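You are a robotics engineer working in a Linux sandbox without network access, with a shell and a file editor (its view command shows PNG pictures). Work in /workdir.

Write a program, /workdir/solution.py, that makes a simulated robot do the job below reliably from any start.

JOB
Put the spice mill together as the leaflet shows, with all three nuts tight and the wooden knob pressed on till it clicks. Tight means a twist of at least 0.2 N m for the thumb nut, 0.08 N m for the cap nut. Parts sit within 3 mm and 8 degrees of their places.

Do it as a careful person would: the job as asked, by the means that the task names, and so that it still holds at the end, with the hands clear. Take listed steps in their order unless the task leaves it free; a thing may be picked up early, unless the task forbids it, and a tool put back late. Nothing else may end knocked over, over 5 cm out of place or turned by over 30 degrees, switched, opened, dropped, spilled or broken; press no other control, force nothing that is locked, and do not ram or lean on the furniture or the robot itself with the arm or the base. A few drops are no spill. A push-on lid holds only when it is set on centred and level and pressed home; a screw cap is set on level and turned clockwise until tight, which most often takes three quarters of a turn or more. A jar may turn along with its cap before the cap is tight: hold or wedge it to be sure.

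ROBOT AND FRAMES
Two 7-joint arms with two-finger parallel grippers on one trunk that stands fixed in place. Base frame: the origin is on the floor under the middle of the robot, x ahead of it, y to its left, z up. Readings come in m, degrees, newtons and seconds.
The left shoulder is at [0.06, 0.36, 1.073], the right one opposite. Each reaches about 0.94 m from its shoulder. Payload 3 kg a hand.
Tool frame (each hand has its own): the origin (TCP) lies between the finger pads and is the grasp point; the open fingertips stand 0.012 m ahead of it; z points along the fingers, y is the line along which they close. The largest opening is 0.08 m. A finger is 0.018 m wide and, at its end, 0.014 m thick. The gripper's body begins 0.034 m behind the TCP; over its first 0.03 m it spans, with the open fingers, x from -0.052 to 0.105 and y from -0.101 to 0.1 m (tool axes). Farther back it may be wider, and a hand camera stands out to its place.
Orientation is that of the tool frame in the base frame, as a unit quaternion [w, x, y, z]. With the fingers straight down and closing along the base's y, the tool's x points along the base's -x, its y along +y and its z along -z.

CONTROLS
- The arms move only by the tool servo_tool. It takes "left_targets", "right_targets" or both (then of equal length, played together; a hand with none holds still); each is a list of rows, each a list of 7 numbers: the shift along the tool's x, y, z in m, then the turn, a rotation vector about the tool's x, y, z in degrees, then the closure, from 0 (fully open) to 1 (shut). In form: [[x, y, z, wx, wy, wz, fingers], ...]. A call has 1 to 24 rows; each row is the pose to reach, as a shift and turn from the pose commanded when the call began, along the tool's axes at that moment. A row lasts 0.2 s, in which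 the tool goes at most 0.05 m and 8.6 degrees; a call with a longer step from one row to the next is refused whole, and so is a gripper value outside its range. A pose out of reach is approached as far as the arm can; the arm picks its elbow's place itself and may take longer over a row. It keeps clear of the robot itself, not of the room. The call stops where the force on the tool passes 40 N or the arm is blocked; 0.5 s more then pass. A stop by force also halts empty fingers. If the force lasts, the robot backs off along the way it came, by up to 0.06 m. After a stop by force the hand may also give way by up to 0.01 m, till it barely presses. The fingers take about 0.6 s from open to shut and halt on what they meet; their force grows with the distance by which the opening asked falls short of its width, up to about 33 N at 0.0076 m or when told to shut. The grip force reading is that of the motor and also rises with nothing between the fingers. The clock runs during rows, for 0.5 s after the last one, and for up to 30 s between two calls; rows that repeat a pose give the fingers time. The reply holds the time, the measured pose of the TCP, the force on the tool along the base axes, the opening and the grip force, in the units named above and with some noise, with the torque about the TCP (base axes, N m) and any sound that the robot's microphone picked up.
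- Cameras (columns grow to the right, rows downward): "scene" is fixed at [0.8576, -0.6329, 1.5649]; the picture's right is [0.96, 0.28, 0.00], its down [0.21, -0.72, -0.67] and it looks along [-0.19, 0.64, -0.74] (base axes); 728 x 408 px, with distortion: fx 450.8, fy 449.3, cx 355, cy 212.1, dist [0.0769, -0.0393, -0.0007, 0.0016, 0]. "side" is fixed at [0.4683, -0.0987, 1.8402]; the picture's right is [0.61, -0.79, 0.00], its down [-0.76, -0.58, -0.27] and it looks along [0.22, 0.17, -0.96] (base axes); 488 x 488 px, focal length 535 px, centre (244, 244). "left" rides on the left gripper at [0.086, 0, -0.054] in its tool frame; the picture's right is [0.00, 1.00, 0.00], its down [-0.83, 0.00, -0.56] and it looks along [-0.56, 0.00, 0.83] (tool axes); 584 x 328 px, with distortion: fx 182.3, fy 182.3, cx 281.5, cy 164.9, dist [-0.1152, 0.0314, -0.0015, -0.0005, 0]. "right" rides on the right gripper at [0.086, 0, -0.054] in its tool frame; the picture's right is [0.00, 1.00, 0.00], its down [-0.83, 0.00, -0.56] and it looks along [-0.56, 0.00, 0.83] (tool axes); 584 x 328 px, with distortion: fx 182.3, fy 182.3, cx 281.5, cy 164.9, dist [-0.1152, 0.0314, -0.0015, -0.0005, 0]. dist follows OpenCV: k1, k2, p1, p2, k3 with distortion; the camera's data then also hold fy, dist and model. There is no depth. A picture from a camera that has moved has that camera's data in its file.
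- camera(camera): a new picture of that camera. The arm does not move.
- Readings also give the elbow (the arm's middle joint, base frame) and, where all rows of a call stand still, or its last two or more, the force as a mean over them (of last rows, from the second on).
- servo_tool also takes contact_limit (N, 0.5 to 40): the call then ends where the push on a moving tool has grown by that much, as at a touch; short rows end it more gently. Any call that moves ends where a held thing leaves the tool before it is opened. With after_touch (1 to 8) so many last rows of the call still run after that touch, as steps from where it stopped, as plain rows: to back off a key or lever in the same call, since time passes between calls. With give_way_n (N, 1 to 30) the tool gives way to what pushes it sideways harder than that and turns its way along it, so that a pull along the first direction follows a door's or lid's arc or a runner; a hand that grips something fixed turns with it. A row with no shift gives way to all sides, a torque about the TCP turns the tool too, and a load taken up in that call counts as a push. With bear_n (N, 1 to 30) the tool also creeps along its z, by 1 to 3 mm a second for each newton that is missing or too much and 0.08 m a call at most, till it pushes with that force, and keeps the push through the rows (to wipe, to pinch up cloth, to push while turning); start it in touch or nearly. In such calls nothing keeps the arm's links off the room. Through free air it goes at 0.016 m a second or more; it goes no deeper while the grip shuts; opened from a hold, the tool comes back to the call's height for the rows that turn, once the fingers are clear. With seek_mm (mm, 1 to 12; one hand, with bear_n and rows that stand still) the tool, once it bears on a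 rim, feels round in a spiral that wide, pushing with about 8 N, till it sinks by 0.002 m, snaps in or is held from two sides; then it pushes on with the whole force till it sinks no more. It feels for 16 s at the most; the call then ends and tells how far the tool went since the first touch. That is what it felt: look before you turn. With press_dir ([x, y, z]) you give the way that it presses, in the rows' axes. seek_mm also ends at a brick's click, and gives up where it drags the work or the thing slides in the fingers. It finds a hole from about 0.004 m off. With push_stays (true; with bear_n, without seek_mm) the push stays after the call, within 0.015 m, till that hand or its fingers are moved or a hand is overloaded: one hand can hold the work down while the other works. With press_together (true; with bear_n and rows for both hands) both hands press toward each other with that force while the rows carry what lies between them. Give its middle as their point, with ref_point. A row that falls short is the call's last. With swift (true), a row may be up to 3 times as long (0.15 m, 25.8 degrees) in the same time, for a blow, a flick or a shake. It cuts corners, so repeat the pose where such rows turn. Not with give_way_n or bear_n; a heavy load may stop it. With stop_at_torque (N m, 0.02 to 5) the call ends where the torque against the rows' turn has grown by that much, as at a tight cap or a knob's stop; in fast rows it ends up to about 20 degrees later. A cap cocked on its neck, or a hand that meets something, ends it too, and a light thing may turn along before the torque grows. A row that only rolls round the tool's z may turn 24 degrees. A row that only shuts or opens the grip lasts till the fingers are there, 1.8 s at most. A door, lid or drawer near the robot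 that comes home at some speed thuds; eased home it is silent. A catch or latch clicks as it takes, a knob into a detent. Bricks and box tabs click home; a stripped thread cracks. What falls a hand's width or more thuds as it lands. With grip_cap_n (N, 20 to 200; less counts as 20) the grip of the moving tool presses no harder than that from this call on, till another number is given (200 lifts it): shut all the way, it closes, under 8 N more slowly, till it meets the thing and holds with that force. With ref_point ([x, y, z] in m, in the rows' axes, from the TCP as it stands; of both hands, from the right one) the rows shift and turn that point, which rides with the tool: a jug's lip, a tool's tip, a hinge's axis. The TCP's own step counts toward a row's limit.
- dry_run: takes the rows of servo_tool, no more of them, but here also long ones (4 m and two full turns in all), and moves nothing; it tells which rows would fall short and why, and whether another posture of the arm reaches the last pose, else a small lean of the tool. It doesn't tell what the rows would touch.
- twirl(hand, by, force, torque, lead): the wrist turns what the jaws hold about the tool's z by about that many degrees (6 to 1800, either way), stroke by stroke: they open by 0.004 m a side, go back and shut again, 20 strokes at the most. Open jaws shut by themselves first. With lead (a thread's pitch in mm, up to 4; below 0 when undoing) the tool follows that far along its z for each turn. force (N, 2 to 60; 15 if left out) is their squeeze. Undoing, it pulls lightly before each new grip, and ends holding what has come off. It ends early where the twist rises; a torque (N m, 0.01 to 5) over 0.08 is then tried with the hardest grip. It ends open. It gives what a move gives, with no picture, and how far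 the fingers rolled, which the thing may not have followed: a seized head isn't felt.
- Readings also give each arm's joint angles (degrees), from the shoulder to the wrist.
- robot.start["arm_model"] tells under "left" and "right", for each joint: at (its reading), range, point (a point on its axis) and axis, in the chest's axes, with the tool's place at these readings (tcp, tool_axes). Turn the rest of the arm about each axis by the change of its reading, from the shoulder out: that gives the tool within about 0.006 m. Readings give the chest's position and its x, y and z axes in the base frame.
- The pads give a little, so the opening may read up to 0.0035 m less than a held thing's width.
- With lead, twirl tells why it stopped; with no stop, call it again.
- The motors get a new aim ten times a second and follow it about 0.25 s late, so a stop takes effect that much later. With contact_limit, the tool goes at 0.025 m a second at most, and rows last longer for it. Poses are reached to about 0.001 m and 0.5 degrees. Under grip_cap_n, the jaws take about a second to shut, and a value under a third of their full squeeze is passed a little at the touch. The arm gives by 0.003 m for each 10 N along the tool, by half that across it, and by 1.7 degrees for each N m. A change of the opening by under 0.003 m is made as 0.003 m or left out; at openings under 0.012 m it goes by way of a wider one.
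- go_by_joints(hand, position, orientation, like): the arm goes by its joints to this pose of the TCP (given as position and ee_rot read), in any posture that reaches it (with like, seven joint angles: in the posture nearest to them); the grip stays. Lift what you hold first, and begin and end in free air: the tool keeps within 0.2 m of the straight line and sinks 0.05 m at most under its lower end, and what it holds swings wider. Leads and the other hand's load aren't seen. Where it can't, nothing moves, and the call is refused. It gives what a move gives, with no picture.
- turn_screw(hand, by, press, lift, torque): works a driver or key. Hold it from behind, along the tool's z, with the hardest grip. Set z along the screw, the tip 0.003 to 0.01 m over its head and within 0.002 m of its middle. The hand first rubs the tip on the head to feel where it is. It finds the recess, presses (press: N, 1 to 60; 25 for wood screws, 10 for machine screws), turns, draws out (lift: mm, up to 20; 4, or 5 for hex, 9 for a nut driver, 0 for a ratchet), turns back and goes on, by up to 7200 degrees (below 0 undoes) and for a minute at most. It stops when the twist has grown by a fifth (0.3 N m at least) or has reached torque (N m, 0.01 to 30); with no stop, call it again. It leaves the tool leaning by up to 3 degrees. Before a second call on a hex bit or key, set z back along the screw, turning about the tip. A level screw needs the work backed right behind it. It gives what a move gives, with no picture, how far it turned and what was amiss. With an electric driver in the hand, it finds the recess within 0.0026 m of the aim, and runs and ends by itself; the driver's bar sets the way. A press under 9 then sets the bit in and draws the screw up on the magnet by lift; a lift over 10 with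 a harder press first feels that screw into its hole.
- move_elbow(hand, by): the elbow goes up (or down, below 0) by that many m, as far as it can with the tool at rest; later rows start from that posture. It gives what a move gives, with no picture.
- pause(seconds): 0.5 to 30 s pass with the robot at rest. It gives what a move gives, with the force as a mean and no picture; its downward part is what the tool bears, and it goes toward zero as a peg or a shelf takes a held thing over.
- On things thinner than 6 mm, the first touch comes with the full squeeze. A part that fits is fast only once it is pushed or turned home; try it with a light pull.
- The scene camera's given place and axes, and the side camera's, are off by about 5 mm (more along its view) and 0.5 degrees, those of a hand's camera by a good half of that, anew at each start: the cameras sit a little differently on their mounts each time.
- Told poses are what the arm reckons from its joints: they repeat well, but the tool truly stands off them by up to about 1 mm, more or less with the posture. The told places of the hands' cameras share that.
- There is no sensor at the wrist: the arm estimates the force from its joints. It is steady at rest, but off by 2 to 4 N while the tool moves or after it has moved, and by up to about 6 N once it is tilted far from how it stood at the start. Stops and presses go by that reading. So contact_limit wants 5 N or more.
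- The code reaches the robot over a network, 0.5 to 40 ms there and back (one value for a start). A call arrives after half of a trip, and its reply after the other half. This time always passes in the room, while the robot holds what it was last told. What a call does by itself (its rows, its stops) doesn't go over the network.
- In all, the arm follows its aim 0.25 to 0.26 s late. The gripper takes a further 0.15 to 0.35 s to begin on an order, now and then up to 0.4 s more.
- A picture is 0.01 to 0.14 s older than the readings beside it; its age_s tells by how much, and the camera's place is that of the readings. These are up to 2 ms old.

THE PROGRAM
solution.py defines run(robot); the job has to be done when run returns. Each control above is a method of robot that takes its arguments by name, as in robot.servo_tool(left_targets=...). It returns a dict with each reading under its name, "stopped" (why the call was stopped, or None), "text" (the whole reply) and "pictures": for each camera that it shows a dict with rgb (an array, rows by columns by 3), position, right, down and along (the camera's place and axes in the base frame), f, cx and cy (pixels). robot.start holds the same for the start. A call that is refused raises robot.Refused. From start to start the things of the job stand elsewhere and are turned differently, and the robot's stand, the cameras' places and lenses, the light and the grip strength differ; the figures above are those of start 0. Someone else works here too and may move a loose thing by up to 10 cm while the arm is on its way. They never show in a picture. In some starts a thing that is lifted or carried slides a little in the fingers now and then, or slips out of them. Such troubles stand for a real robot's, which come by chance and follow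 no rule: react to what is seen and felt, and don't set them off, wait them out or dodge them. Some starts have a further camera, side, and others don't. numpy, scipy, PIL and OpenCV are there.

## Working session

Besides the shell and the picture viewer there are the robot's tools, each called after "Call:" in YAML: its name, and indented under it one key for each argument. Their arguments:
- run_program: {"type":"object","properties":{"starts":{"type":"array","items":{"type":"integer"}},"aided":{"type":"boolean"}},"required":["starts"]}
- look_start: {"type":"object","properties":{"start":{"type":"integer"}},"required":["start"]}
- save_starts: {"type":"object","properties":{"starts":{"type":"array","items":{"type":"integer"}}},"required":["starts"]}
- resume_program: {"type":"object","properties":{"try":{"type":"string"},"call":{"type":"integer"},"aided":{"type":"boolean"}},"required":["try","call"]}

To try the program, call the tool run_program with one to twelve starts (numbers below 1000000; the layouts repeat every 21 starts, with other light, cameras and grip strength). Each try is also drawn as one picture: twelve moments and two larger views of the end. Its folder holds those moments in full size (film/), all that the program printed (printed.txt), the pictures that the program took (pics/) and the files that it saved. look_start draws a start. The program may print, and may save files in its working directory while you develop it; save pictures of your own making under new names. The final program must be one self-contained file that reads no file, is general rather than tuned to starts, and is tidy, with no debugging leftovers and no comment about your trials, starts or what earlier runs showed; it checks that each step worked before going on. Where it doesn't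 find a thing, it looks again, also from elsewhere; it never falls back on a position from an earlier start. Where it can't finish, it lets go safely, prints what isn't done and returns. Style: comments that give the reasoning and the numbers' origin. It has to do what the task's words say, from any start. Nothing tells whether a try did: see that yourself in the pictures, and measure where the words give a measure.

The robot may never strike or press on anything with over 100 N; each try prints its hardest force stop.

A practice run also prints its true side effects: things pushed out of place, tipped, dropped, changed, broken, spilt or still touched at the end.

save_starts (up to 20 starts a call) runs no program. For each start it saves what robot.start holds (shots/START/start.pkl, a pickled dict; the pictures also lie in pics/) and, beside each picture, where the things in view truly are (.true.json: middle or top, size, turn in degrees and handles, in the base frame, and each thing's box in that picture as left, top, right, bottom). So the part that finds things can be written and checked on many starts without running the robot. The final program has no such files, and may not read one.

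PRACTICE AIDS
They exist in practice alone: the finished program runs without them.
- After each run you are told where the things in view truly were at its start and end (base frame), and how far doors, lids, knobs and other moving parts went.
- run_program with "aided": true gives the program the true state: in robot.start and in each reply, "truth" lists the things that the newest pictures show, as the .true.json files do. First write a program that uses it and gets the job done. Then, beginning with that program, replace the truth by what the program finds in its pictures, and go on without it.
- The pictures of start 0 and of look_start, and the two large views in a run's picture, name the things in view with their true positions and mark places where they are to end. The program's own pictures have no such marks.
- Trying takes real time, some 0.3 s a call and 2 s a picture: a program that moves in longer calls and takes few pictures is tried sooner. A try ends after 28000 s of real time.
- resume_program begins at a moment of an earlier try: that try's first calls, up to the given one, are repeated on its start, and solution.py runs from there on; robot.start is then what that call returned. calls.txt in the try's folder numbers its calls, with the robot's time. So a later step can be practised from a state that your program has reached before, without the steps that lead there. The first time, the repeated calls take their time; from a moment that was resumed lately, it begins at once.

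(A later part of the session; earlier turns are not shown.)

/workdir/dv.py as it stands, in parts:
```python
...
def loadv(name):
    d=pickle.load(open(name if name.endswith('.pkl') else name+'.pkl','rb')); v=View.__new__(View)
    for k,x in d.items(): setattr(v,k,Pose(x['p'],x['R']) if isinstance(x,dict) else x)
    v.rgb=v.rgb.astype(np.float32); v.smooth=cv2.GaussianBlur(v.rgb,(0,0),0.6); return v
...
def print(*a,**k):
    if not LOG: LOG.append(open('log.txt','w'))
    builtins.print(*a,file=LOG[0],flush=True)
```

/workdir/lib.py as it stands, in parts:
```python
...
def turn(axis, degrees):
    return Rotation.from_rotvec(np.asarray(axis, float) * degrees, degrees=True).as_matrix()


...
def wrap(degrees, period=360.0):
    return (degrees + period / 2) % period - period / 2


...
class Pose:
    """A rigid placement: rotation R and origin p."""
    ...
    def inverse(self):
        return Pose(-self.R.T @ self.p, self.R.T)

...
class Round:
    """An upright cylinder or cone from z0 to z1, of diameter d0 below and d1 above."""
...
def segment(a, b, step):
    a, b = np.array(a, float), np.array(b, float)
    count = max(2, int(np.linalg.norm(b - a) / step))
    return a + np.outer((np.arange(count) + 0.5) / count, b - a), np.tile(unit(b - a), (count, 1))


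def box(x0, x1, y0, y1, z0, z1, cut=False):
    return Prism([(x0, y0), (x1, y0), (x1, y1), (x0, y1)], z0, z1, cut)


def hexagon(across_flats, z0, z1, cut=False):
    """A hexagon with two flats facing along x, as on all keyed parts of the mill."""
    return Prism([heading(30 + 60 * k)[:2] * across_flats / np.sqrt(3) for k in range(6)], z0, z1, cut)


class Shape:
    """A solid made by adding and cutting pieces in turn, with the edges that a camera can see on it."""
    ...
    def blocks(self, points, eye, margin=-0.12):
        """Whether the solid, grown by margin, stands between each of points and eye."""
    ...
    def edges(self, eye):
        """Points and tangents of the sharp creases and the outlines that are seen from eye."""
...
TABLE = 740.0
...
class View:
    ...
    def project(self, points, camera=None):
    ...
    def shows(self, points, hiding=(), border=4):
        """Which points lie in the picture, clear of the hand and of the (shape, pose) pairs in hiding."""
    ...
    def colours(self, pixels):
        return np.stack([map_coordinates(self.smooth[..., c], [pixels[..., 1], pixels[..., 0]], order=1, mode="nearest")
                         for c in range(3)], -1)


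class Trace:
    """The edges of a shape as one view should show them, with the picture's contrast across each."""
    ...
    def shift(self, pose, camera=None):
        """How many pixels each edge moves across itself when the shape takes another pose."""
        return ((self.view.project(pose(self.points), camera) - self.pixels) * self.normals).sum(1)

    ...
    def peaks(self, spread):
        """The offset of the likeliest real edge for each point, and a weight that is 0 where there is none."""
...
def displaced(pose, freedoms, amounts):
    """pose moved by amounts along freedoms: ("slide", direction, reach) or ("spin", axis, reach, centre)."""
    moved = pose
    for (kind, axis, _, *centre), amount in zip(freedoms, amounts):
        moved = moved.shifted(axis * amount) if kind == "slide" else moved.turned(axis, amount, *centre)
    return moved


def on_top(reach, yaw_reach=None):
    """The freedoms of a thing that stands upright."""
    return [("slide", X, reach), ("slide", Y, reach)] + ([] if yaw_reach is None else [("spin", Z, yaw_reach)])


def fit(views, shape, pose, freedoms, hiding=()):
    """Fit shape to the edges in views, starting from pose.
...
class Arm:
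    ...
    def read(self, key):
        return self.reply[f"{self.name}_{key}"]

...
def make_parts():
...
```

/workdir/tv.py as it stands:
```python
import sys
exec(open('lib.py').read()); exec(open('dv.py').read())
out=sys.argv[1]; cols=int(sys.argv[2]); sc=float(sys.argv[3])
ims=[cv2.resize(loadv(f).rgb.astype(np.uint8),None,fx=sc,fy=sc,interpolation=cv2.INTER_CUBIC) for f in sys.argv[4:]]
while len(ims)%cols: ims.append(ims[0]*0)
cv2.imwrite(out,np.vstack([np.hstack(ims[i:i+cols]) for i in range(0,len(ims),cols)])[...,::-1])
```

```bash
cd /workdir; sed -n '/fenced/,$p' runs/028_start1/log.txt | grep -v -E "truth (case|cone)" | cut -c1-200; echo; grep -A1 "twirl" runs/028_start1/log.txt | cut -c1-230 | grep -v '^--' | head -40
```

```text
  fenced t=972 p=[759.9 -16.  909.8] F=[-0.7 -2.8  0.4] Mz=-0.04 w=26.4 g=0.1  
  case [-2.14 -3.05  0.  ] 0.4 0.87
  #111 confirm cap nut moved [0.3 1.3] 0.0 q 0.90
base [[0.182, -0.1], [0.184, -0.1], [0.183, -0.1]] ['left_mean force', 'left_moment', 'right_mean force', 'right_moment']
right [0.18, 0.183, 0.193, 0.193, 0.195, 0.194, 0.193, 0.195, 0.196, 0.197, 0.192, 0.186, 0.177, 0.087, 0.082, 0.08, 0.179, 0.228, 0.18, 0.079, 0.171, 0.028, 0.043]
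left [0.13, 0.21, 0.0, -0.05, -0.04, 0.08, -0.06, -0.03, 0.15, 0.13, -0.03, 0.01, -0.16, -0.04, 0.06, 0.05, 0.13, 0.11, 0.06, 0.1, 0.06, 0.09, 0.05]
    truth cap nut [762.  73. 922.] tilt 0 | in case [ 1.00e-01 -1.00e+00  1.82e+02] 37
    truth crank [762.  73. 911.] tilt 1 | in case [ 1.00e-01 -1.00e+00  1.71e+02] 3
open (0.03423916685568336, 0.04)
right [0.074, 0.062, 0.125, 0.124, 0.123, 0.116, 0.091, 0.072, 0.059, -0.009, 0.01, 0.058, 0.219, 0.219, 0.2, 0.2, 0.2, 0.174, 0.178, 0.144, 0.145, 0.134, 0.119]
left [-0.04, 0.06, 0.05, -0.04, -0.04, 0.01, -0.06, -0.04, -0.06, -0.01, -0.04, -0.05, -0.01, 0.02, -0.04, 0.06, 0.05, 0.04, -0.02, -0.02, 0.02, -0.14, 0.01]
    truth cap nut [763.  73. 922.] tilt 0 | in case [  0.   0. 182.] -60
    truth crank [762.7  73.8 911. ] tilt 1 | in case [ -0.8  -0.4 171. ] -2
open (0.1350195011292751, -0.06)
right [0.01, 0.064, 0.034, 0.047, 0.072, 0.159, 0.03, 0.044, -0.015, -0.014, -0.015, -0.016, 0.069, 0.069, 0.071, 0.066, 0.085, 0.135, 0.189, 0.038, 0.133, 0.122, 0.13]
left [-0.02, 0.05, 0.02, 0.08, 0.02, -0.12, 0.03, -0.02, -0.05, -0.11, 0.01, -0.08, -0.04, -0.06, -0.07, -0.17, 0.01, 0.05, 0.18, 0.08, 0.07, -0.15, 0.02]
    truth cap nut [762.  73. 922.] tilt 0 | in case [ 1.00e-01 -1.00e+00  1.82e+02] -149
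    truth crank [762.  73. 911.] tilt 1 | in case [ 1.00e-01 -1.00e+00  1.71e+02] 3
open (0.18029733546582777, 0.01)
0.08 13 t=1454 p=[761.7  73.9 931. ] F=[-1.8 -1.2  1.2] Mz=0.12 w=41.0 g=0.0 the twist at the wrist rose to the torque asked fo {'fingers rolled': 26.0, 'strokes': 2} the twist at the wrist rose to th
0.09 13 t=1468 p=[763.   71.9 939.2] F=[ 0.2 -5.2 -0.2] Mz=0.00 w=41.0 g=0.0 the twist at the wrist rose to the torque asked fo {'fingers rolled': 2.0, 'strokes': 2} the twist at the wrist rose to the
0.1 13 t=1482 p=[763.   72.3 939. ] F=[-1.  -2.5 -0.5] Mz=0.12 w=41.0 g=0.0 the twist at the wrist rose to the torque asked fo {'fingers rolled': 3.0, 'strokes': 2} the twist at the wrist rose to the 
0.11 12 t=1496 p=[762.7  72.  939.1] F=[-0.8 -2.7 -0.7] Mz=-0.05 w=41.0 g=0.0 the twist at the wrist rose to the torque asked fo {'fingers rolled': 2.0, 'strokes': 2} the twist at the wrist rose to th
0.12 13 t=1510 p=[762.9  71.9 938.8] F=[-1.1 -1.4 -0.7] Mz=0.13 w=41.0 g=0.0 the twist at the wrist rose to the torque asked fo {'fingers rolled': 19.0, 'strokes': 2} the twist at the wrist rose to th
0.13 18 t=1529 p=[765.   71.7 938.9] F=[-1.8 -3.3 -1.5] Mz=0.04 w=40.9 g=0.0  {'fingers rolled': 90.0, 'strokes': 3} None
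  case [0.18 1.24 0.  ] -0.03 0.93
  #113 confirm crank moved [0. 0.] -1.7 q 0.71
    truth crank [763.7  71.8 910. ] tilt 1 | in case [  1.1   0.7 170. ] -2
    truth cap nut [763.  72. 922.] tilt 1 | in case [1.00e+00 1.00e-01 1.82e+02] 83
plan knob at [ 783. -222.  740.] yaw -109.0 lean 0.0: right cost 0.0 tilt 35 wind 1->15 goal [756.1 -12.1 922. ] yaw -94.7 lean 0.0 t=1539 J=[-28   0  21 115   0  65 -94]
  #115 confirm knob moved [0.9 0.5] 0.0 q 0.93
  #116 confirm knob moved [-0.4  0. ] 0.0 q 0.85
  #117 confirm knob moved [ 0.1 -0.3] 0.0 q 0.76
  #118 sight knob moved [-0.2  0.4  0. ] 0.0 q 0.76 | case [2.3 1.7 0. ] -0.5 q 0.94 w=24.6
  insert t=1572 p=[758.1 -11.  960.5] F=[-0.7  1.   1.3] Mz=-0.08 w=24.6 g=33.0  the force on the tool changed by as much as was a  knob 5.7 [0. 0. 0.] 0
  insert t=1577 p=[758.6 -10.7 960.6] F=[-1.   1.3  1.3] Mz=0.01 w=24.6 g=33.1  the force on the tool changed by as much as was a  knob 5.8 [0.78 0.45 0.  ] 0
  insert t=1583 p=[757.7 -10.3 960.5] F=[ 0.2 -0.9  1.8] Mz=0.05 w=24.6 g=33.0  the force on the tool changed by as much as was a  knob 5.7 [0.  0.9 0. ] 0
  insert t=1589 p=[756.7 -11.1 959.8] F=[ 0.7 -1.3  2.6] Mz=0.03 w=24.6 g=33.0  the force on the tool changed by as much as was a  knob 5.0 [-0.78  0.45  0.  ] 0
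  insert t=1594 p=[757.3 -11.9 950.5] F=[-0.7 -1.9  3.6] Mz=0.16 w=24.6 g=33.0   knob -4.3 [-0.78 -0.45  0.  ] 0
    truth knob [756. -12. 917.] tilt 2 | in case [ 85.2  -2.5 177. ] -3
    truth crank [764.4  73.8 903. ] tilt 6 | in case [ -0.8   1.3 163. ] -3
    truth cap nut [764.  74. 924.] tilt 1 | in case [ -1.1   0.9 184. ] 70
  press 1 None t=1596 p=[757.  -11.9 949.7] F=[-0.8 -2.4  4.2] Mz=0.21 w=24.6 g=33.2  
  press 2 None t=1599 p=[757.6 -12.1 949.2] F=[-0.8 -1.3  5.3] Mz=0.15 w=24.6 g=32.7  
  press 3 None t=1601 p=[758.  -12.3 948.1] F=[-0.4 -2.1  7.9] Mz=0.12 w=24.6 g=33.0  
    truth knob [757. -12. 915.] tilt 2 | in case [ 85.2  -1.5 175. ] -3
    truth crank [763.7  73.8 901. ] tilt 7 | in case [ -0.9   0.6 161. ] -2
    truth cap nut [764.  74. 924.] tilt 1 | in case [ -1.1   0.9 184. ] 71
  press 4 None t=1604 p=[757.4 -12.4 947.9] F=[ 2.1 -4.4 11.6] Mz=0.10 w=24.6 g=33.3  
  press 5 None t=1606 p=[757.5 -12.3 947.8] F=[ 0.4 -6.5 14.1] Mz=0.15 w=24.6 g=32.8  
  press 6 None t=1609 p=[757.7 -12.3 947.4] F=[ 0.  -7.4 18.5] Mz=0.15 w=24.6 g=33.1  
    truth knob [757. -12. 915.] tilt 3 | in case [ 85.2  -1.5 175. ] -3
    truth crank [763.7  73.8 901. ] tilt 7 | in case [ -0.9   0.6 161. ] -2
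    truth cap nut [764.  75. 925.] tilt 1 | in case [ -2.    0.9 185. ] 71
  press 7 snap t=1612 p=[756.9 -12.  943.9] F=[ 1.1 -8.5 18.7] Mz=0.14 w=24.8 g=32.7  
    truth knob [756. -11. 911.] tilt 4 | in case [ 84.3  -2.6 171. ] -3
    truth crank [763.7  73.8 901. ] tilt 7 | in case [ -0.9   0.6 161. ] -2
    truth cap nut [764.  75. 925.] tilt 1 | in case [ -2.    0.9 185. ] 71
    truth knob [756. -11. 920.] tilt 1 | in case [ 84.3  -2.6 180. ] -3
    truth crank [763.7  74.8 910. ] tilt 1 | in case [ -1.9   0.6 170. ] -2
    truth cap nut [764.  75. 922.] tilt 1 | in case [ -2.    0.9 182. ] 71
  inspect knob [-0.4 -0.6  0. ] 0.94 off [0.  0.  4.1] 0.79 t=1620 p=[649.7  28.2 984.7] F=[ 1.6 -0.7  0.2] Mz=0.11 w=30.8 g=0.0  
    truth knob [756. -11. 920.] tilt 1 | in case [ 84.3  -2.6 180. ] -3
   dumped knob t 1620.2
  case [-2.12 -1.98  0.  ] 0.47 0.88
  #125 confirm crank moved [0. 0.] -0.2 q 0.62
    truth crank [763.7  74.8 910. ] tilt 1 | in case [ -1.9   0.6 170. ] -2
    truth knob [756. -11. 920.] tilt 1 | in case [ 84.3  -2.6 180. ] -3

  twirl t=500 p=[761.   22.3 911.6] F=[ 2.4 -2.9  0.6] Mz=0.14 w=40.8 g=0.0  {'fingers rolled': 900.0, 'strokes': 7} -0.68 None
    truth thumb nut [766. 123. 896.] tilt 0 | in case [-50.   -0.6 156. ] 30
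  twirl t=563 p=[761.   21.7 909.1] F=[-1.1 -2.  -1.2] Mz=0.13 w=40.8 g=0.1  {'fingers rolled': 900.0, 'strokes': 7} -1.0 None
    truth thumb nut [767. 123. 896.] tilt 0 | in case [-50.1   0.4 156. ] 30
  twirl t=593 p=[761.1  21.8 908.7] F=[-0.7 -1.7  1.1] Mz=0.23 w=40.8 g=0.1  {'fingers rolled': 360.0, 'strokes': 4} -1.89 None
    truth thumb nut [767. 123. 896.] tilt 0 | in case [-50.1   0.4 156. ] 30
  twirl t=606 p=[760.9  21.8 908.6] F=[ 0.4 -2.9 -0.9] Mz=0.19 w=40.6 g=0.0 the twist at the wrist rose to the torque asked fo {'fingers rolled': 11.0, 'strokes': 2} -23.9 the twist at the wrist rose to the torque asked for
    truth thumb nut [767. 123. 896.] tilt 0 | in case [-50.1   0.4 156. ] 30
  twirl t=619 p=[760.9  22.4 908.7] F=[-0.1 -3.4  1.3] Mz=0.16 w=39.6 g=0.1 the twist at the wrist rose to the torque asked fo {'fingers rolled': 2.0, 'strokes': 2} -26.58 the twist at the wrist rose to the torque asked for
    truth thumb nut [767. 123. 896.] tilt 0 | in case [-50.1   0.4 156. ] 30
  twirl t=632 p=[760.5  22.  908.8] F=[-3.3 -1.4 -0.5] Mz=0.00 w=39.6 g=0.0 the twist at the wrist rose to the torque asked fo {'fingers rolled': 2.0, 'strokes': 2} -29.77 the twist at the wrist rose to the torque asked for
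    truth thumb nut [767. 122. 896.] tilt 0 | in case [-49.1   0.4 156. ] 30
  twirl t=644 p=[760.6  22.2 908.8] F=[-1.9 -1.3 -0.2] Mz=0.15 w=39.6 g=0.0 the twist at the wrist rose to the torque asked fo {'fingers rolled': 1.0, 'strokes': 2} -31.65 the twist at the wrist rose to the torque asked for
    truth thumb nut [767. 122. 896.] tilt 0 | in case [-49.1   0.4 156. ] 30
  twirl t=717 p=[766.5 121.9 911. ] F=[-0.4 -0.5  0.9] Mz=-0.01 w=40.8 g=0.0  {'fingers rolled': 900.0, 'strokes': 7} -0.92 None
    truth thumb nut [767. 123. 893.] tilt 0 | in case [-50.1   0.4 153. ] -143
  twirl t=780 p=[766.1 121.9 909.5] F=[ 0.2 -2.2 -0.4] Mz=-0.01 w=40.8 g=0.2  {'fingers rolled': 900.0, 'strokes': 7} -1.25 None
    truth thumb nut [766. 123. 891.] tilt 0 | in case [-50.1   0.4 151. ] 38
  twirl t=809 p=[765.8 121.8 908.4] F=[-0.6 -1.6  0.2] Mz=0.18 w=40.8 g=0.1  {'fingers rolled': 360.0, 'strokes': 4} -1.66 None
    truth thumb nut [766. 123. 890.] tilt 0 | in case [-50.1   0.4 150. ] 38
  twirl t=823 p=[765.8 121.7 908.4] F=[ 0.7 -2.1  1. ] Mz=-0.16 w=40.6 g=0.0 the twist at the wrist rose to the torque asked fo {'fingers rolled': 22.0, 'strokes': 2} -33.22 the twist at the wrist rose to the torque asked for
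    truth thumb nut [766. 123. 890.] tilt 0 | in case [-50.1   0.4 150. ] 6
  twirl t=836 p=[765.9 120.8 908.4] F=[-0.7 -2.4 -0.2] Mz=0.04 w=39.6 g=0.1 the twist at the wrist rose to the torque asked fo {'fingers rolled': 2.0, 'strokes': 2} -35.83 the twist at the wrist rose to the torque asked for
    truth thumb nut [766. 123. 890.] tilt 0 | in case [-50.1   0.4 150. ] 3
  twirl t=848 p=[765.9 120.9 908.6] F=[-0.8 -0.8 -0.6] Mz=0.06 w=39.6 g=0.1 the twist at the wrist rose to the torque asked fo {'fingers rolled': 2.0, 'strokes': 2} -39.59 the twist at the wrist rose to the torque asked for
    truth thumb nut [766. 123. 890.] tilt 0 | in case [-50.1   0.4 150. ] 1
  twirl t=861 p=[765.8 121.6 908.7] F=[-1.7 -1.8  1. ] Mz=0.07 w=39.6 g=0.1 the twist at the wrist rose to the torque asked fo {'fingers rolled': 1.0, 'strokes': 2} -41.4 the twist at the wrist rose to the torque asked for
    truth thumb nut [766. 123. 890.] tilt 0 | in case [-50.1   0.4 150. ] 1
```

```bash
cd /workdir; python tv.py tmp/m.png 3 1.0 runs/024_start3/sv{0,1,2,5,4,3}.pkl runs/024_start8/sv{0,1,2,5,4,3}.pkl
```

```text
(no output)
```

View /workdir/tmp/m.png

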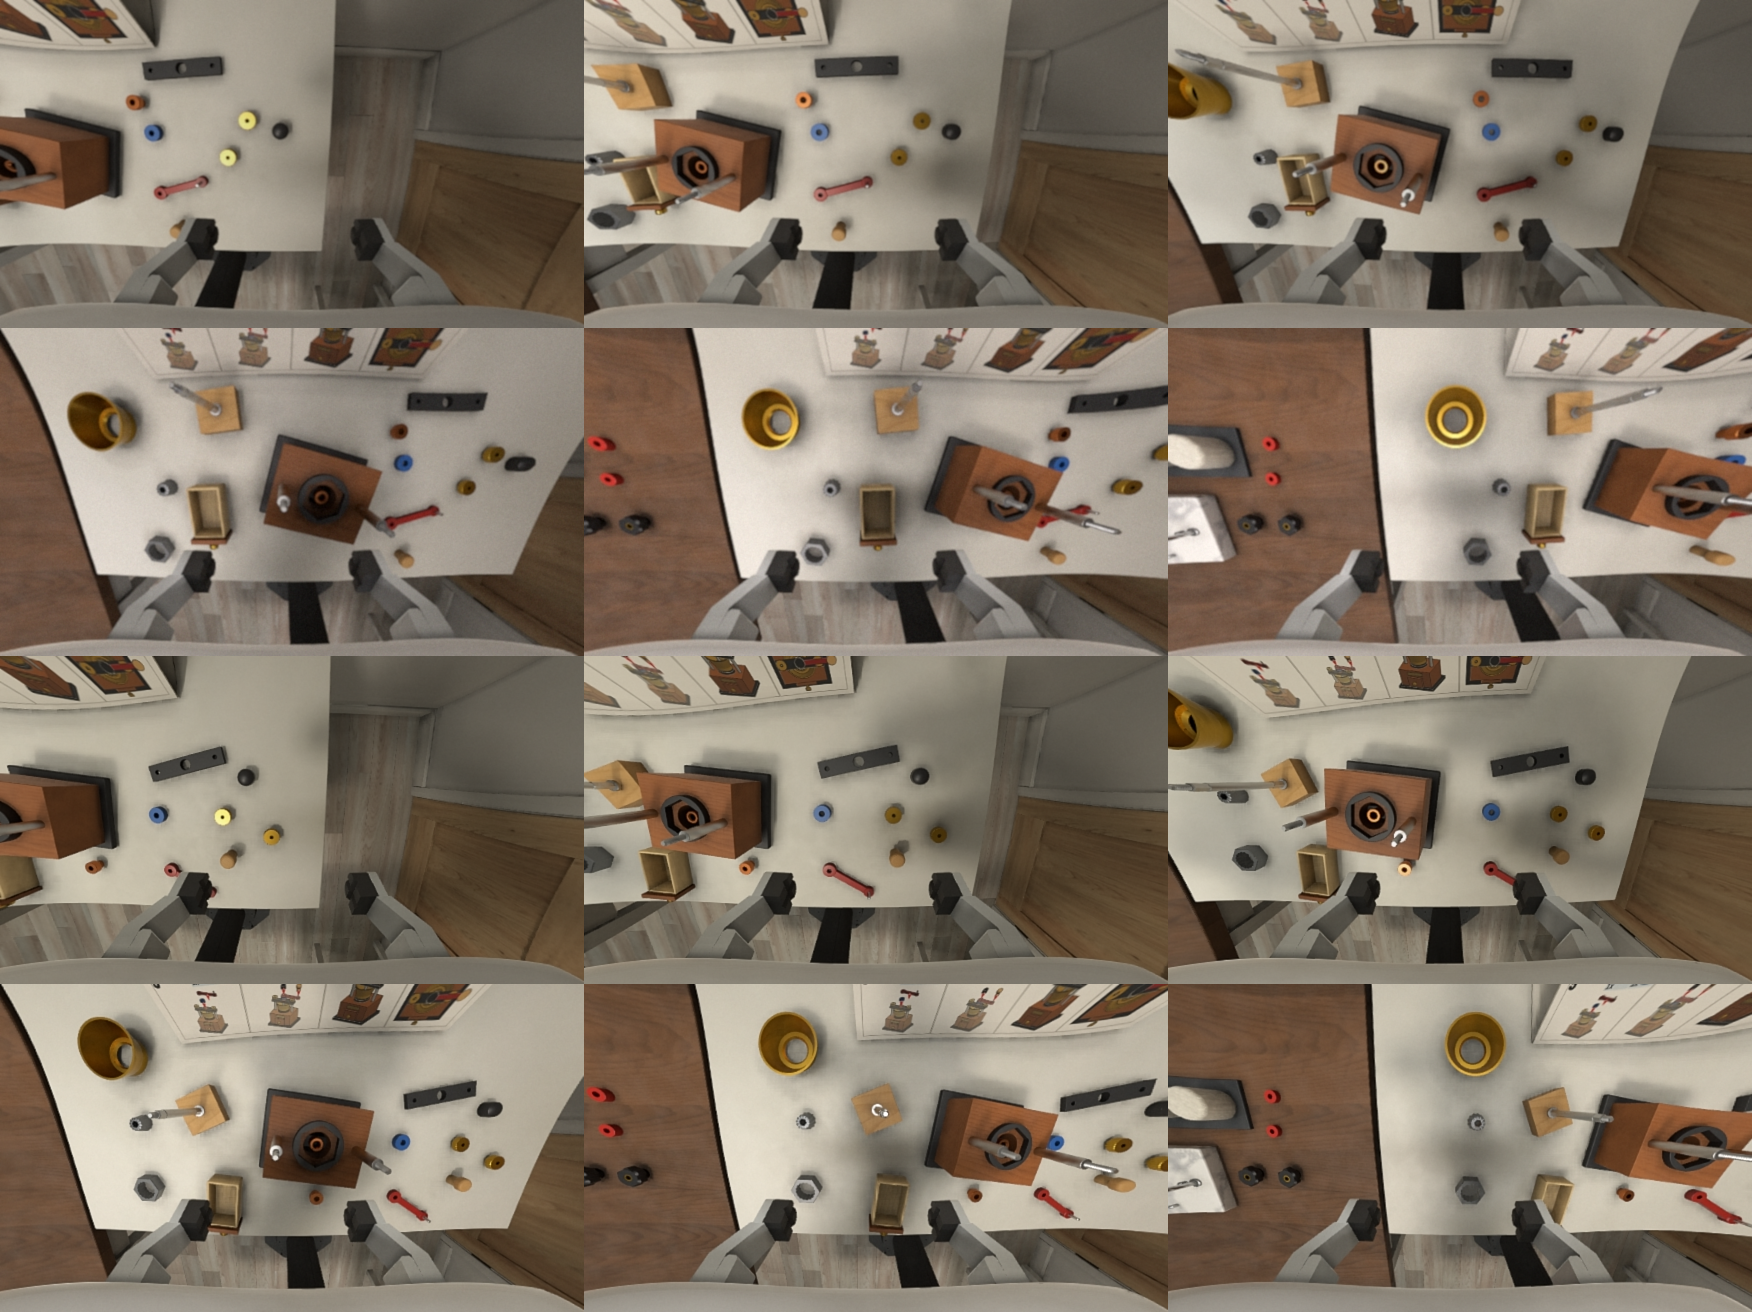

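```bash
cd /workdir; cat > ds.py <<'E'
exec(open('lib.py').read()); exec(open('dv.py').read()); print=builtins.print
def data(s,cal=False):
    d=f'runs/024_start{s}/'; V=[loadv(d+f'sv{i}') for i in range(6)]+([loadv(d+f'cal{i}') for i in range(8)] if cal else [])
    T={}
    for n,(p,R,raw) in pickle.load(open(d+'truth.pkl','rb')).items():
        T[n]=Pose([*p[:2],TABLE+7*(n=='shaft')],R); T[n].raw=raw
    return V,T
E
cat > tmp/c2.py <<'E'
exec(open('ds.py').read())
parts=make_parts(); S={}
for s in range(12):
    V,T=data(s)
    if s<3: print(T['leaflet'].raw)
    for v in V:
        g=np.stack(np.meshgrid(np.arange(600,880,10.),np.arange(-380,440,10.),[TABLE]),-1).reshape(-1,3); g=g[v.shows(g)]
        c=v.colours(v.project(g)); c=c[c.sum(1)>np.median(c.sum(1))]; white=np.median(c/c.mean(1)[:,None],0)
        rgb=v.smooth/white; hsv=cv2.cvtColor(rgb.astype(np.float32),cv2.COLOR_RGB2HSV)
        g=rgb.min(2); k=np.ones((31,31),np.uint8)
        bg=cv2.blur(cv2.morphologyEx(cv2.medianBlur(np.clip(g,0,255).astype(np.uint8),7),cv2.MORPH_CLOSE,k).astype(np.float32),(15,15))
        rel=rgb.mean(2)/(bg+1)
        for n,P in T.items():
            if n not in parts: continue
            sh=parts[n].shape; pts=sh.skin[sh.skin[:,2]>sh.high[2]*0.5]; pts=pts[~sh.blocks(pts,P.inverse()(v.camera.p))]; pts=P(pts)
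            pts=pts[v.shows(pts,[(parts[m].shape,T[m]) for m in ('case','holder','shaft') if m!=n and m in T])]
            if len(pts)<10: continue
            px=np.rint(v.project(pts)).astype(int); f=np.c_[wrap(hsv[px[:,1],px[:,0],0]-60)+60,hsv[px[:,1],px[:,0],1],rel[px[:,1],px[:,0]]]
            S.setdefault(n.replace('second ',''),[]).append(np.median(f,0))
        S.setdefault('white',[]).append(white)
for n,f in S.items(): print(f'{n:10s}',len(f),*[np.percentile(np.array(f)[:,i],[0,5,25,50,75,95,100]).round(2 if i or n=='white' else 0).tolist() for i in range(3)])
E
python tmp/c2.py
```

```text
{'name': 'mill leaflet', 'centre': [1.01, -0.021, 0.873], 'size': [0.42, 0.193, 0.265], 'yaw': -84.0, 'tilt': 0, 'foot_top_z': [0.74, 1.005]}
{'name': 'mill leaflet', 'centre': [1.007, -0.029, 0.873], 'size': [0.42, 0.193, 0.265], 'yaw': -84.0, 'tilt': 0, 'foot_top_z': [0.74, 1.005]}
{'name': 'mill leaflet', 'centre': [0.996, 0.065, 0.873], 'size': [0.42, 0.193, 0.265], 'yaw': -88.0, 'tilt': 0, 'foot_top_z': [0.74, 1.005]}
case       72 [20.0, 20.0, 21.0, 22.0, 22.0, 23.0, 23.0] [0.41, 0.42, 0.46, 0.5, 0.53, 0.56, 0.58] [0.79, 0.91, 0.97, 1.0, 1.05, 1.29, 1.43]
drawer     66 [30.0, 35.0, 36.0, 36.0, 37.0, 37.0, 37.0] [0.31, 0.32, 0.35, 0.36, 0.39, 0.43, 0.47] [0.65, 0.69, 0.77, 0.82, 0.87, 0.97, 1.11]
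bridge     65 [-94.0, -11.0, 21.0, 74.0, 215.0, 223.0, 224.0] [0.01, 0.02, 0.02, 0.03, 0.04, 0.04, 0.12] [0.28, 0.29, 0.32, 0.38, 0.41, 0.46, 0.77]
bush       67 [-6.0, 21.0, 22.0, 22.0, 23.0, 33.0, 39.0] [0.03, 0.2, 0.48, 0.57, 0.6, 0.69, 0.73] [0.36, 0.38, 0.42, 0.52, 0.69, 0.91, 1.03]
spacer     62 [219.0, 219.0, 219.0, 220.0, 221.0, 222.0, 223.0] [0.07, 0.38, 0.45, 0.54, 0.61, 0.63, 0.66] [0.5, 0.51, 0.53, 0.6, 0.66, 0.71, 0.76]
crank      59 [-16.0, -11.0, -1.0, 4.0, 11.0, 28.0, 38.0] [0.01, 0.02, 0.03, 0.07, 0.12, 0.2, 0.28] [0.49, 0.58, 0.7, 0.77, 0.84, 0.94, 0.99]
thumb nut  110 [36.0, 37.0, 39.0, 40.0, 41.0, 60.0, 120.0] [0.06, 0.3, 0.53, 0.65, 0.7, 0.75, 0.79] [0.37, 0.41, 0.45, 0.49, 0.57, 1.0, 1.06]
cap nut    50 [15.0, 19.0, 27.0, 32.0, 40.0, 84.0, 149.0] [0.01, 0.02, 0.03, 0.04, 0.04, 0.07, 0.11] [0.24, 0.25, 0.3, 0.32, 0.37, 0.43, 0.54]
white      72 [1.02, 1.02, 1.05, 1.06, 1.09, 1.13, 1.2] [0.98, 0.99, 1.01, 1.01, 1.02, 1.02, 1.04] [0.82, 0.87, 0.89, 0.92, 0.93, 0.96, 0.97]
cone       55 [15.0, 20.0, 218.0, 220.0, 222.0, 225.0, 227.0] [0.02, 0.03, 0.04, 0.06, 0.07, 0.08, 0.09] [0.45, 0.47, 0.53, 0.57, 0.64, 0.74, 0.88]
ring       58 [-11.0, 20.0, 213.0, 217.0, 221.0, 223.0, 226.0] [0.02, 0.03, 0.04, 0.05, 0.05, 0.08, 0.09] [0.44, 0.45, 0.48, 0.53, 0.58, 0.77, 0.9]
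knob       56 [31.0, 31.0, 32.0, 32.0, 33.0, 33.0, 33.0] [0.05, 0.33, 0.38, 0.41, 0.44, 0.47, 0.51] [0.45, 0.65, 0.71, 0.72, 0.74, 0.8, 1.26]
holder     60 [31.0, 32.0, 32.0, 33.0, 33.0, 33.0, 34.0] [0.27, 0.32, 0.38, 0.42, 0.44, 0.45, 0.46] [0.79, 0.82, 0.88, 0.97, 1.05, 1.14, 1.19]
shaft      48 [-29.0, 26.0, 29.0, 32.0, 35.0, 64.0, 183.0] [0.02, 0.02, 0.04, 0.05, 0.09, 0.21, 0.27] [0.63, 0.68, 0.73, 0.81, 0.9, 0.99, 1.06]
hopper     48 [36.0, 36.0, 37.0, 38.0, 39.0, 40.0, 41.0] [0.62, 0.7, 0.74, 0.77, 0.81, 0.87, 0.88] [0.52, 0.53, 0.62, 0.74, 0.84, 1.34, 1.49]
```

```bash
cd /workdir; cat dims.py | head -60; ls runs/028_start10/*crank* runs/028_start1/*crank* runs/028_start*/*drawer*
```

```text
from lib import *
import dev, glob, rect
from PIL import Image
def mountx(x): return Pose(x[:3],Rotation.from_rotvec(x[3:6],degrees=True).as_matrix())
CAMT=Pose([86,0,-54],np.c_[[0,1,0],[-0.8271,0,-0.5621],[-0.5621,0,0.8271]])
def lv(f,x=rect.X0,width=80):
    p=dev.loadpic(f); v=View(p,mountx(x)); v.tool=v.told@CAMT.inverse(); v.width=width; v.name=f; return v
def draw(v,items,s=4,pad=15,hiding=()):
    P=[]
    for sh,pose in items:
        t=Trace(v,sh,pose,3,hiding); 
        if len(t.points)==0: continue
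        f,w=t.peaks(1.0); P.append((t.pixels,w*(abs(f)<1)))
    if not P: return np.zeros((10,10,3),np.uint8)
    uv=np.vstack([p[0] for p in P]); w=np.concatenate([p[1] for p in P])
    lo=np.maximum(uv.min(0)-pad,0).astype(int); hi=np.minimum(uv.max(0)+pad,v.rgb.shape[1::-1]).astype(int)
    if s>20: s=s/max(hi-lo)
    im=cv2.resize(v.rgb[lo[1]:hi[1],lo[0]:hi[0]].astype(np.uint8),None,fx=s,fy=s,interpolation=cv2.INTER_CUBIC)
    for (a,b),k in zip((uv-lo+0.5)*s-0.5,w): cv2.circle(im,(int(round(a)),int(round(b))),1,(0,255,0) if k>0.2 else (255,0,255),-1)
    return im
def fitdims(views,make,d0,pose,free,yaw=True,iters=5):
    """alternate: dims via implicit surface residual"""
    d=dict(d0)
    for it in range(iters):
        sh=make(d); pose,q=fit(views,sh,pose,on_top(0,0 if yaw else None))
        T=[Trace(v,sh,pose,3) for v in views]; T=[t for t in T if len(t.points)>5]
        F,W=(np.concatenate(c) for c in zip(*(t.peaks(1.5 if it<2 else 1.0) for t in T)))
        cols=[]
        for k in free:
            e=dict(d); e[k]+=0.02; s2=make(e); col=[]
            for t in T:
                p2,_=s2.edges(pose.inverse()(t.view.camera.p))
                from scipy.spatial import cKDTree
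                dd,i=cKDTree(p2).query(t.points); q2=np.where((dd<0.06)[:,None],p2[i],t.points)
                col.append(((t.view.project(pose(q2))-t.pixels)*t.normals).sum(1)/0.02)
            cols.append(np.concatenate(col))
        fr=on_top(0,0 if yaw else None)
        for e in np.eye(len(fr)): cols.append(np.concatenate([t.shift(displaced(pose,fr,0.1*e))/0.1 for t in T]))
        J=np.stack(cols,1); a=np.zeros(J.shape[1])
        for _ in range(8):
            w=W/(1+((F-J@a)/0.5)**2); H=(J.T*w)@J+0.5*np.eye(len(a)); a=np.linalg.solve(H,(J.T*w)@F)
        for k,x in zip(free,a): d[k]+=x
        pose=displaced(pose,fr,a[len(free):])
    sd=0.4*np.sqrt(np.diag(np.linalg.inv(H)))
    print({k:(round(float(d[k]),2),round(float(s),2)) for k,s in zip(free,sd)},pose.p.round(2),round(pose.yaw,2),round(q,2))
    return d,pose
def tpose(t,off=(0,0,0)):
    P=Pose.upright([t['centre'][0]*1000,t['centre'][1]*1000,t['foot_top_z'][0]*1000],t['yaw']); return P@Pose(off)
def allviews(sh,pose,maxd=200,files=None):
    V=[]
    for f in files or sorted(glob.glob('runs/003_start0/[cshrd]*.png')+glob.glob('runs/006_start0/[v]*.png')+glob.glob('runs/007_start0/*_[tsf].png')+glob.glob('runs/007_start0/low*.png')):
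        v=lv(f); c=pose((sh.low+sh.high)/2)
        if np.linalg.norm(v.camera.p-c)<maxd and v.shows(c[None],border=20)[0]: V.append(v)
    return V
runs/028_start1/crank.state
runs/028_start1/drawer.state
runs/028_start1/ins_crank.pkl
runs/028_start1/ins_drawer.pkl
runs/028_start1/v004_confirm_crank.pkl
runs/028_start1/v005_confirm_crank.pkl
runs/028_start1/v006_confirm_crank.pkl
runs/028_start1/v008_confirm_drawer.pkl
runs/028_start1/v009_confirm_drawer.pkl
runs/028_start1/v010_confirm_drawer.pkl
runs/028_start1/v011_sight_drawer.pkl
runs/028_start1/v098_confirm_crank.pkl
runs/028_start1/v099_confirm_crank.pkl
runs/028_start1/v100_confirm_crank.pkl
runs/028_start1/v101_sight_crank.pkl
runs/028_start1/v113_confirm_crank.pkl
runs/028_start1/v125_confirm_crank.pkl
runs/028_start10/crank.state
runs/028_start10/drawer.state
runs/028_start10/ins_crank.pkl
runs/028_start10/ins_drawer.pkl
runs/028_start10/v004_confirm_crank.pkl
runs/028_start10/v005_confirm_crank.pkl
runs/028_start10/v006_confirm_crank.pkl
runs/028_start10/v015_confirm_drawer.pkl
runs/028_start10/v016_confirm_drawer.pkl
runs/028_start10/v017_confirm_drawer.pkl
runs/028_start10/v018_sight_drawer.pkl
runs/028_start10/v102_confirm_crank.pkl
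runs/028_start10/v103_confirm_crank.pkl
runs/028_start10/v104_confirm_crank.pkl
runs/028_start10/v105_sight_crank.pkl
runs/028_start10/v117_confirm_crank.pkl
runs/028_start10/v129_confirm_crank.pkl
runs/028_start12/drawer.state
runs/028_start12/ins_drawer.pkl
runs/028_start12/v004_confirm_drawer.pkl
runs/028_start12/v005_confirm_drawer.pkl
runs/028_start12/v006_confirm_drawer.pkl
runs/028_start12/v007_sight_drawer.pkl
```

```bash
cd /workdir; cat > crop.py <<'E'
"""crop.py out size scale files... : crops round the part in meta, plain above and overlaid below"""
exec(open('lib.py').read()); exec(open('dv.py').read())
import sys
def crop(v,sh,P,size,s):
    c=v.project(P((sh.low+sh.high)/2))
    im=cv2.resize(np.clip(255*(v.rgb/255)**0.8,0,255).astype(np.uint8),None,fx=s,fy=s,interpolation=cv2.INTER_CUBIC); im2=im.copy()
    t=Trace(v,sh,P,3)
    if len(t.points):
        f,w=t.peaks(1.0)
        for (a,b),k in zip((t.pixels+0.5)*s-0.5,w*(abs(f)<1)): cv2.circle(im2,(int(round(a)),int(round(b))),1,(0,255,0) if k>0.2 else (255,0,255),-1)
    return np.vstack([cv2.getRectSubPix(i,(size,size),tuple(map(float,c*s))) for i in (im,im2)])
if __name__=='__main__':
    parts=make_parts(); ims=[]
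    for f in sys.argv[4:]:
        v=loadv(f); ims.append(crop(v,parts[v.meta[0]].shape,Pose(v.meta[1],v.meta[2]),int(sys.argv[2]),float(sys.argv[3])))
    cv2.imwrite(sys.argv[1],np.hstack(ims)[...,::-1])
E
python crop.py tmp/o.png 480 3 runs/028_start10/v004_confirm_crank.pkl runs/028_start10/ins_crank.pkl runs/028_start1/ins_drawer.pkl $(ls runs/028_start1/*confirm_drawer.pkl | head -1)
```

```text
(no output)
```

View /workdir/tmp/o.png

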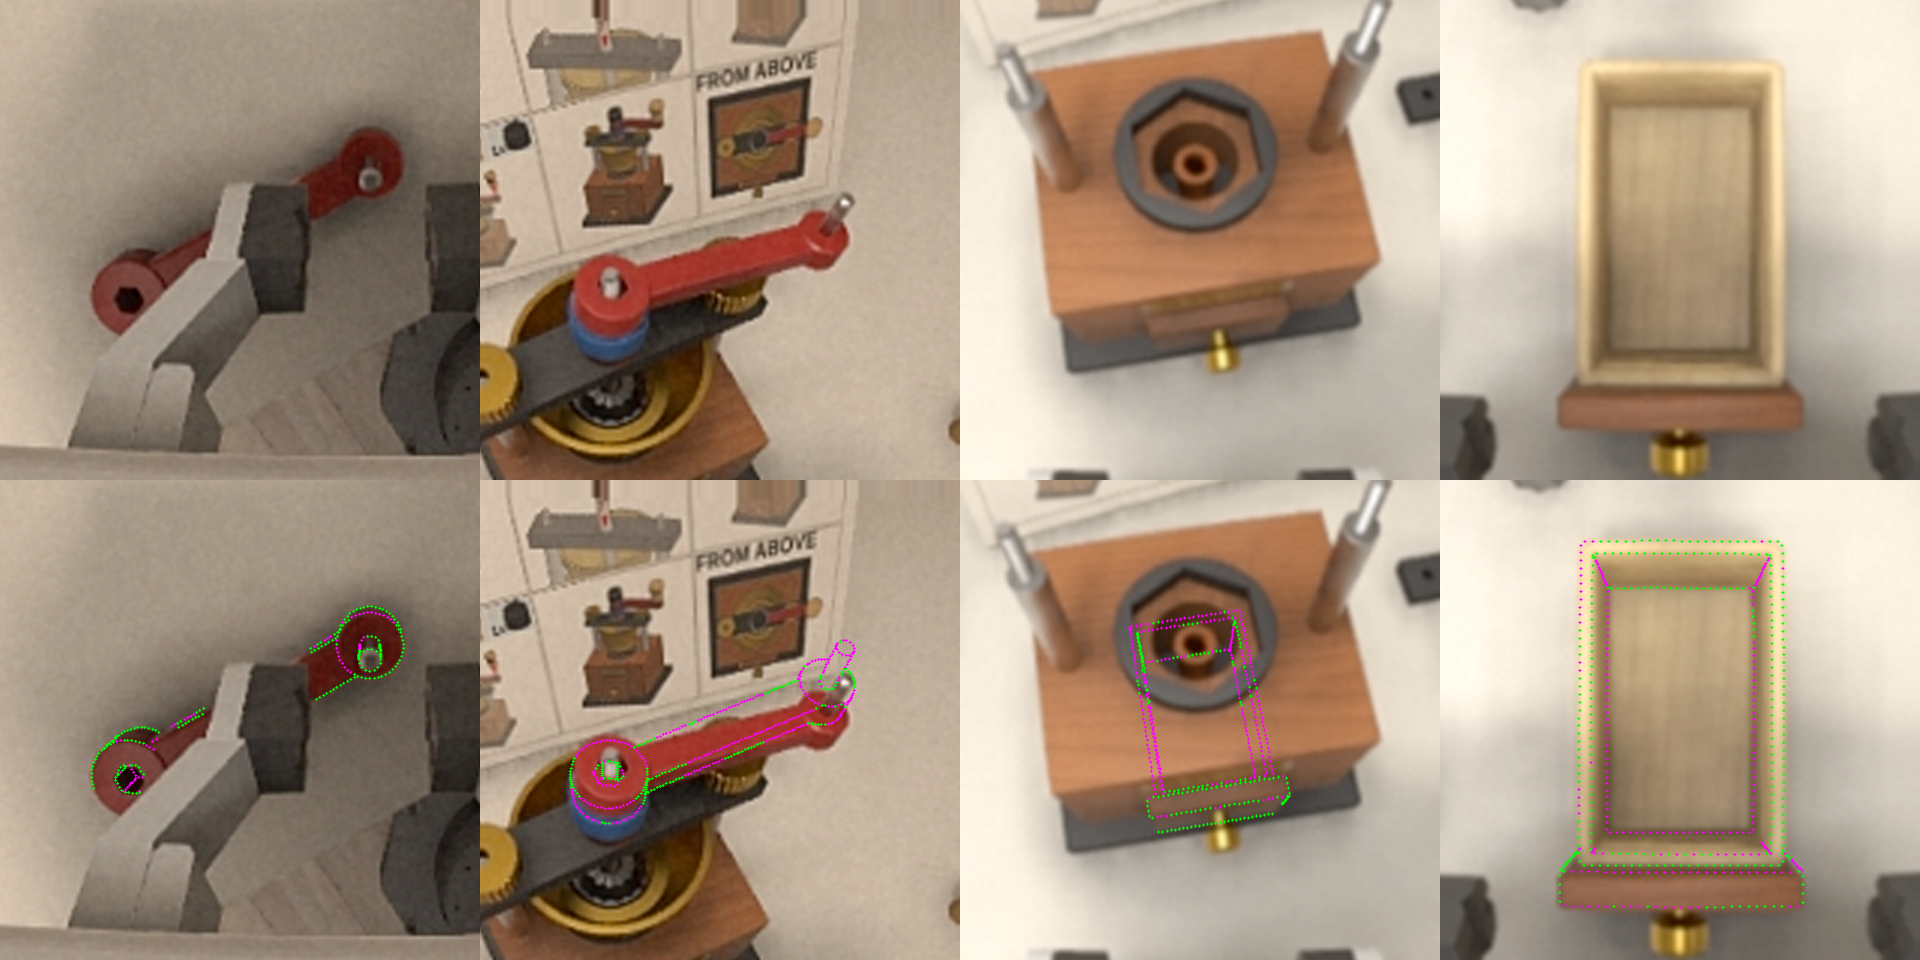

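```bash
cd /workdir; cat > dims2.py <<'E'
exec(open('ds.py').read())
import glob
def fitdims(items,make,d0,free,iters=4):
    d=dict(d0); items=[[v,P] for v,P in items]
    for it in range(iters):
        sh=make(d); S=[make({**d,k:d[k]+0.02}) for k in free]; H=np.zeros((len(free),)*2); g=np.zeros(len(free)); Q=[]
        for item in items:
            v,P=item; P,q=fit([v],sh,P,on_top(1,1)); item[1]=P; Q.append(q); t=Trace(v,sh,P,3); F,W=t.peaks(1.5); cols=[]
            for s2 in S:
                p2,_=s2.edges(P.inverse()(v.camera.p)); dd,i=cKDTree(p2).query(t.points); q2=np.where((dd<0.06)[:,None],p2[i],t.points)
                cols.append(((v.project(P(q2))-t.pixels)*t.normals).sum(1)/0.02)
            fr=on_top(0,0); cols+=[t.shift(displaced(P,fr,0.1*e))/0.1 for e in np.eye(3)]
            J=np.stack(cols,1); w=W/(1+(F/1.0)**2); A=(J.T*w)@J+1e-3*np.eye(J.shape[1]); b=(J.T*w)@F; n=len(free)
            K=A[:n,n:]@np.linalg.inv(A[n:,n:]); H+=A[:n,:n]-K@A[n:,:n]; g+=b[:n]-K@b[n:]
        a=np.linalg.solve(H+2*np.eye(len(free)),g)
        for k,x in zip(free,a): d[k]+=x
        print({k:round(float(d[k]),1) for k in free},round(np.mean(Q),2))
def items(name,n=14):
    fs=sorted(glob.glob(f'runs/02[5-9]_*/v0[0-9]*_confirm_{name}.pkl')); fs=fs[::max(1,len(fs)//n)]
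    return [(v,Pose(v.meta[1],v.meta[2])) for v in map(loadv,fs) if v.meta[1][2]<760]
if __name__=='__main__':
    d=dict(w=25.9,l=83,h=36,iw=22.4,f=3.4,r=79.5,fl=3.8,pw=29.5,pt=8.5,ph=43,k0=25,k1=16,kw=8)
    fitdims(items('drawer'),lambda d:Shape(box(-d['w'],d['w'],0,d['l'],0,d['h']),box(-d['iw'],d['iw'],d['f'],d['r'],d['fl'],d['h']+.01,cut=True),box(-d['pw'],d['pw'],-d['pt'],0,0,d['ph']),box(-d['kw'],d['kw'],-d['k0'],-d['k1'],20,23),step=2),d,[k for k in d if k not in('h','ph')])
    d=dict(hub=24,w=6.5,t=7.8,e=19.7,p=5.9,ph=26,hx=8.8,h=10)
    fitdims(items('crank'),lambda d:Shape(Round(d['hub'],0,d['h']),box(0,85,-d['w'],d['w'],0,d['t']),Round(d['e'],0,d['h'],at=(85,0)),Round(d['p'],d['h'],d['ph'],at=(85,0)),hexagon(d['hx'],-.01,d['h']+.01,cut=True)),d,list(d))
E
time python dims2.py
```

```text
{'w': 26.0, 'l': 83.0, 'iw': 22.6, 'f': 3.4, 'r': 80.1, 'fl': 2.0, 'pw': 29.5, 'pt': 8.7, 'k0': 25.3, 'k1': 16.1, 'kw': 7.9} 0.57
{'w': 26.1, 'l': 83.0, 'iw': 22.7, 'f': 3.5, 'r': 80.4, 'fl': 1.0, 'pw': 29.5, 'pt': 8.9, 'k0': 25.7, 'k1': 16.2, 'kw': 7.8} 0.63
{'w': 26.1, 'l': 82.9, 'iw': 22.8, 'f': 3.6, 'r': 80.4, 'fl': 0.4, 'pw': 29.4, 'pt': 9.0, 'k0': 26.2, 'k1': 16.4, 'kw': 7.8} 0.64
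{'w': 26.1, 'l': 82.9, 'iw': 22.8, 'f': 3.7, 'r': 80.5, 'fl': 0.1, 'pw': 29.4, 'pt': 9.1, 'k0': 27.0, 'k1': 16.5, 'kw': 7.8} 0.66
{'hub': 24.4, 'w': 6.3, 't': 8.3, 'e': 19.6, 'p': 5.5, 'ph': 26.0, 'hx': 8.6, 'h': 10.4} 0.79
{'hub': 24.4, 'w': 6.2, 't': 8.7, 'e': 19.5, 'p': 5.4, 'ph': 26.1, 'hx': 8.6, 'h': 10.6} 0.83
{'hub': 24.5, 'w': 6.2, 't': 9.0, 'e': 19.4, 'p': 5.4, 'ph': 26.2, 'hx': 8.5, 'h': 10.6} 0.83
{'hub': 24.4, 'w': 6.1, 't': 9.3, 'e': 19.4, 'p': 5.3, 'ph': 26.3, 'hx': 8.5, 'h': 10.7} 0.85
real	0m8.371s
user	0m8.517s
sys	0m0.051s
```

```bash
cd /workdir; cat > tmp/c3.py <<'E'
exec(open('ds.py').read())
ims=[]
for s,i in ((3,6),(8,13)):
    V,T=data(s,True); L=T['leaflet']; print(L.raw)
    for v in (V[4],V[13]):
        k=1.6; im=cv2.resize(v.rgb.astype(np.uint8),None,fx=k,fy=k,interpolation=cv2.INTER_CUBIC)
        for y in (-96.5,):
            B=L@Pose([0,y,0],turn(X,-30))
            for a,b in (((-210,0,0),(210,0,0)),((-210,0,0),(-210,0,300)),((210,0,0),(210,0,300))):
                pts=B(segment(a,b,10)[0]); pts=pts[v.shows(pts)]
                for p in (v.project(pts)+.5)*k-.5: cv2.circle(im,tuple(map(int,np.rint(p))),1,(255,0,255),-1)
        ims.append(im)
cv2.imwrite('tmp/o.png',np.vstack([np.hstack(ims[:2]),np.hstack(ims[2:])])[...,::-1])
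E
python tmp/c3.py
```

```text
{'name': 'mill leaflet', 'centre': [1.009, 0.108, 0.873], 'size': [0.42, 0.193, 0.265], 'yaw': -90.0, 'tilt': 0, 'foot_top_z': [0.74, 1.005]}
{'name': 'mill leaflet', 'centre': [1.005, 0.069, 0.873], 'size': [0.42, 0.193, 0.265], 'yaw': -86.0, 'tilt': 0, 'foot_top_z': [0.74, 1.005]}
```

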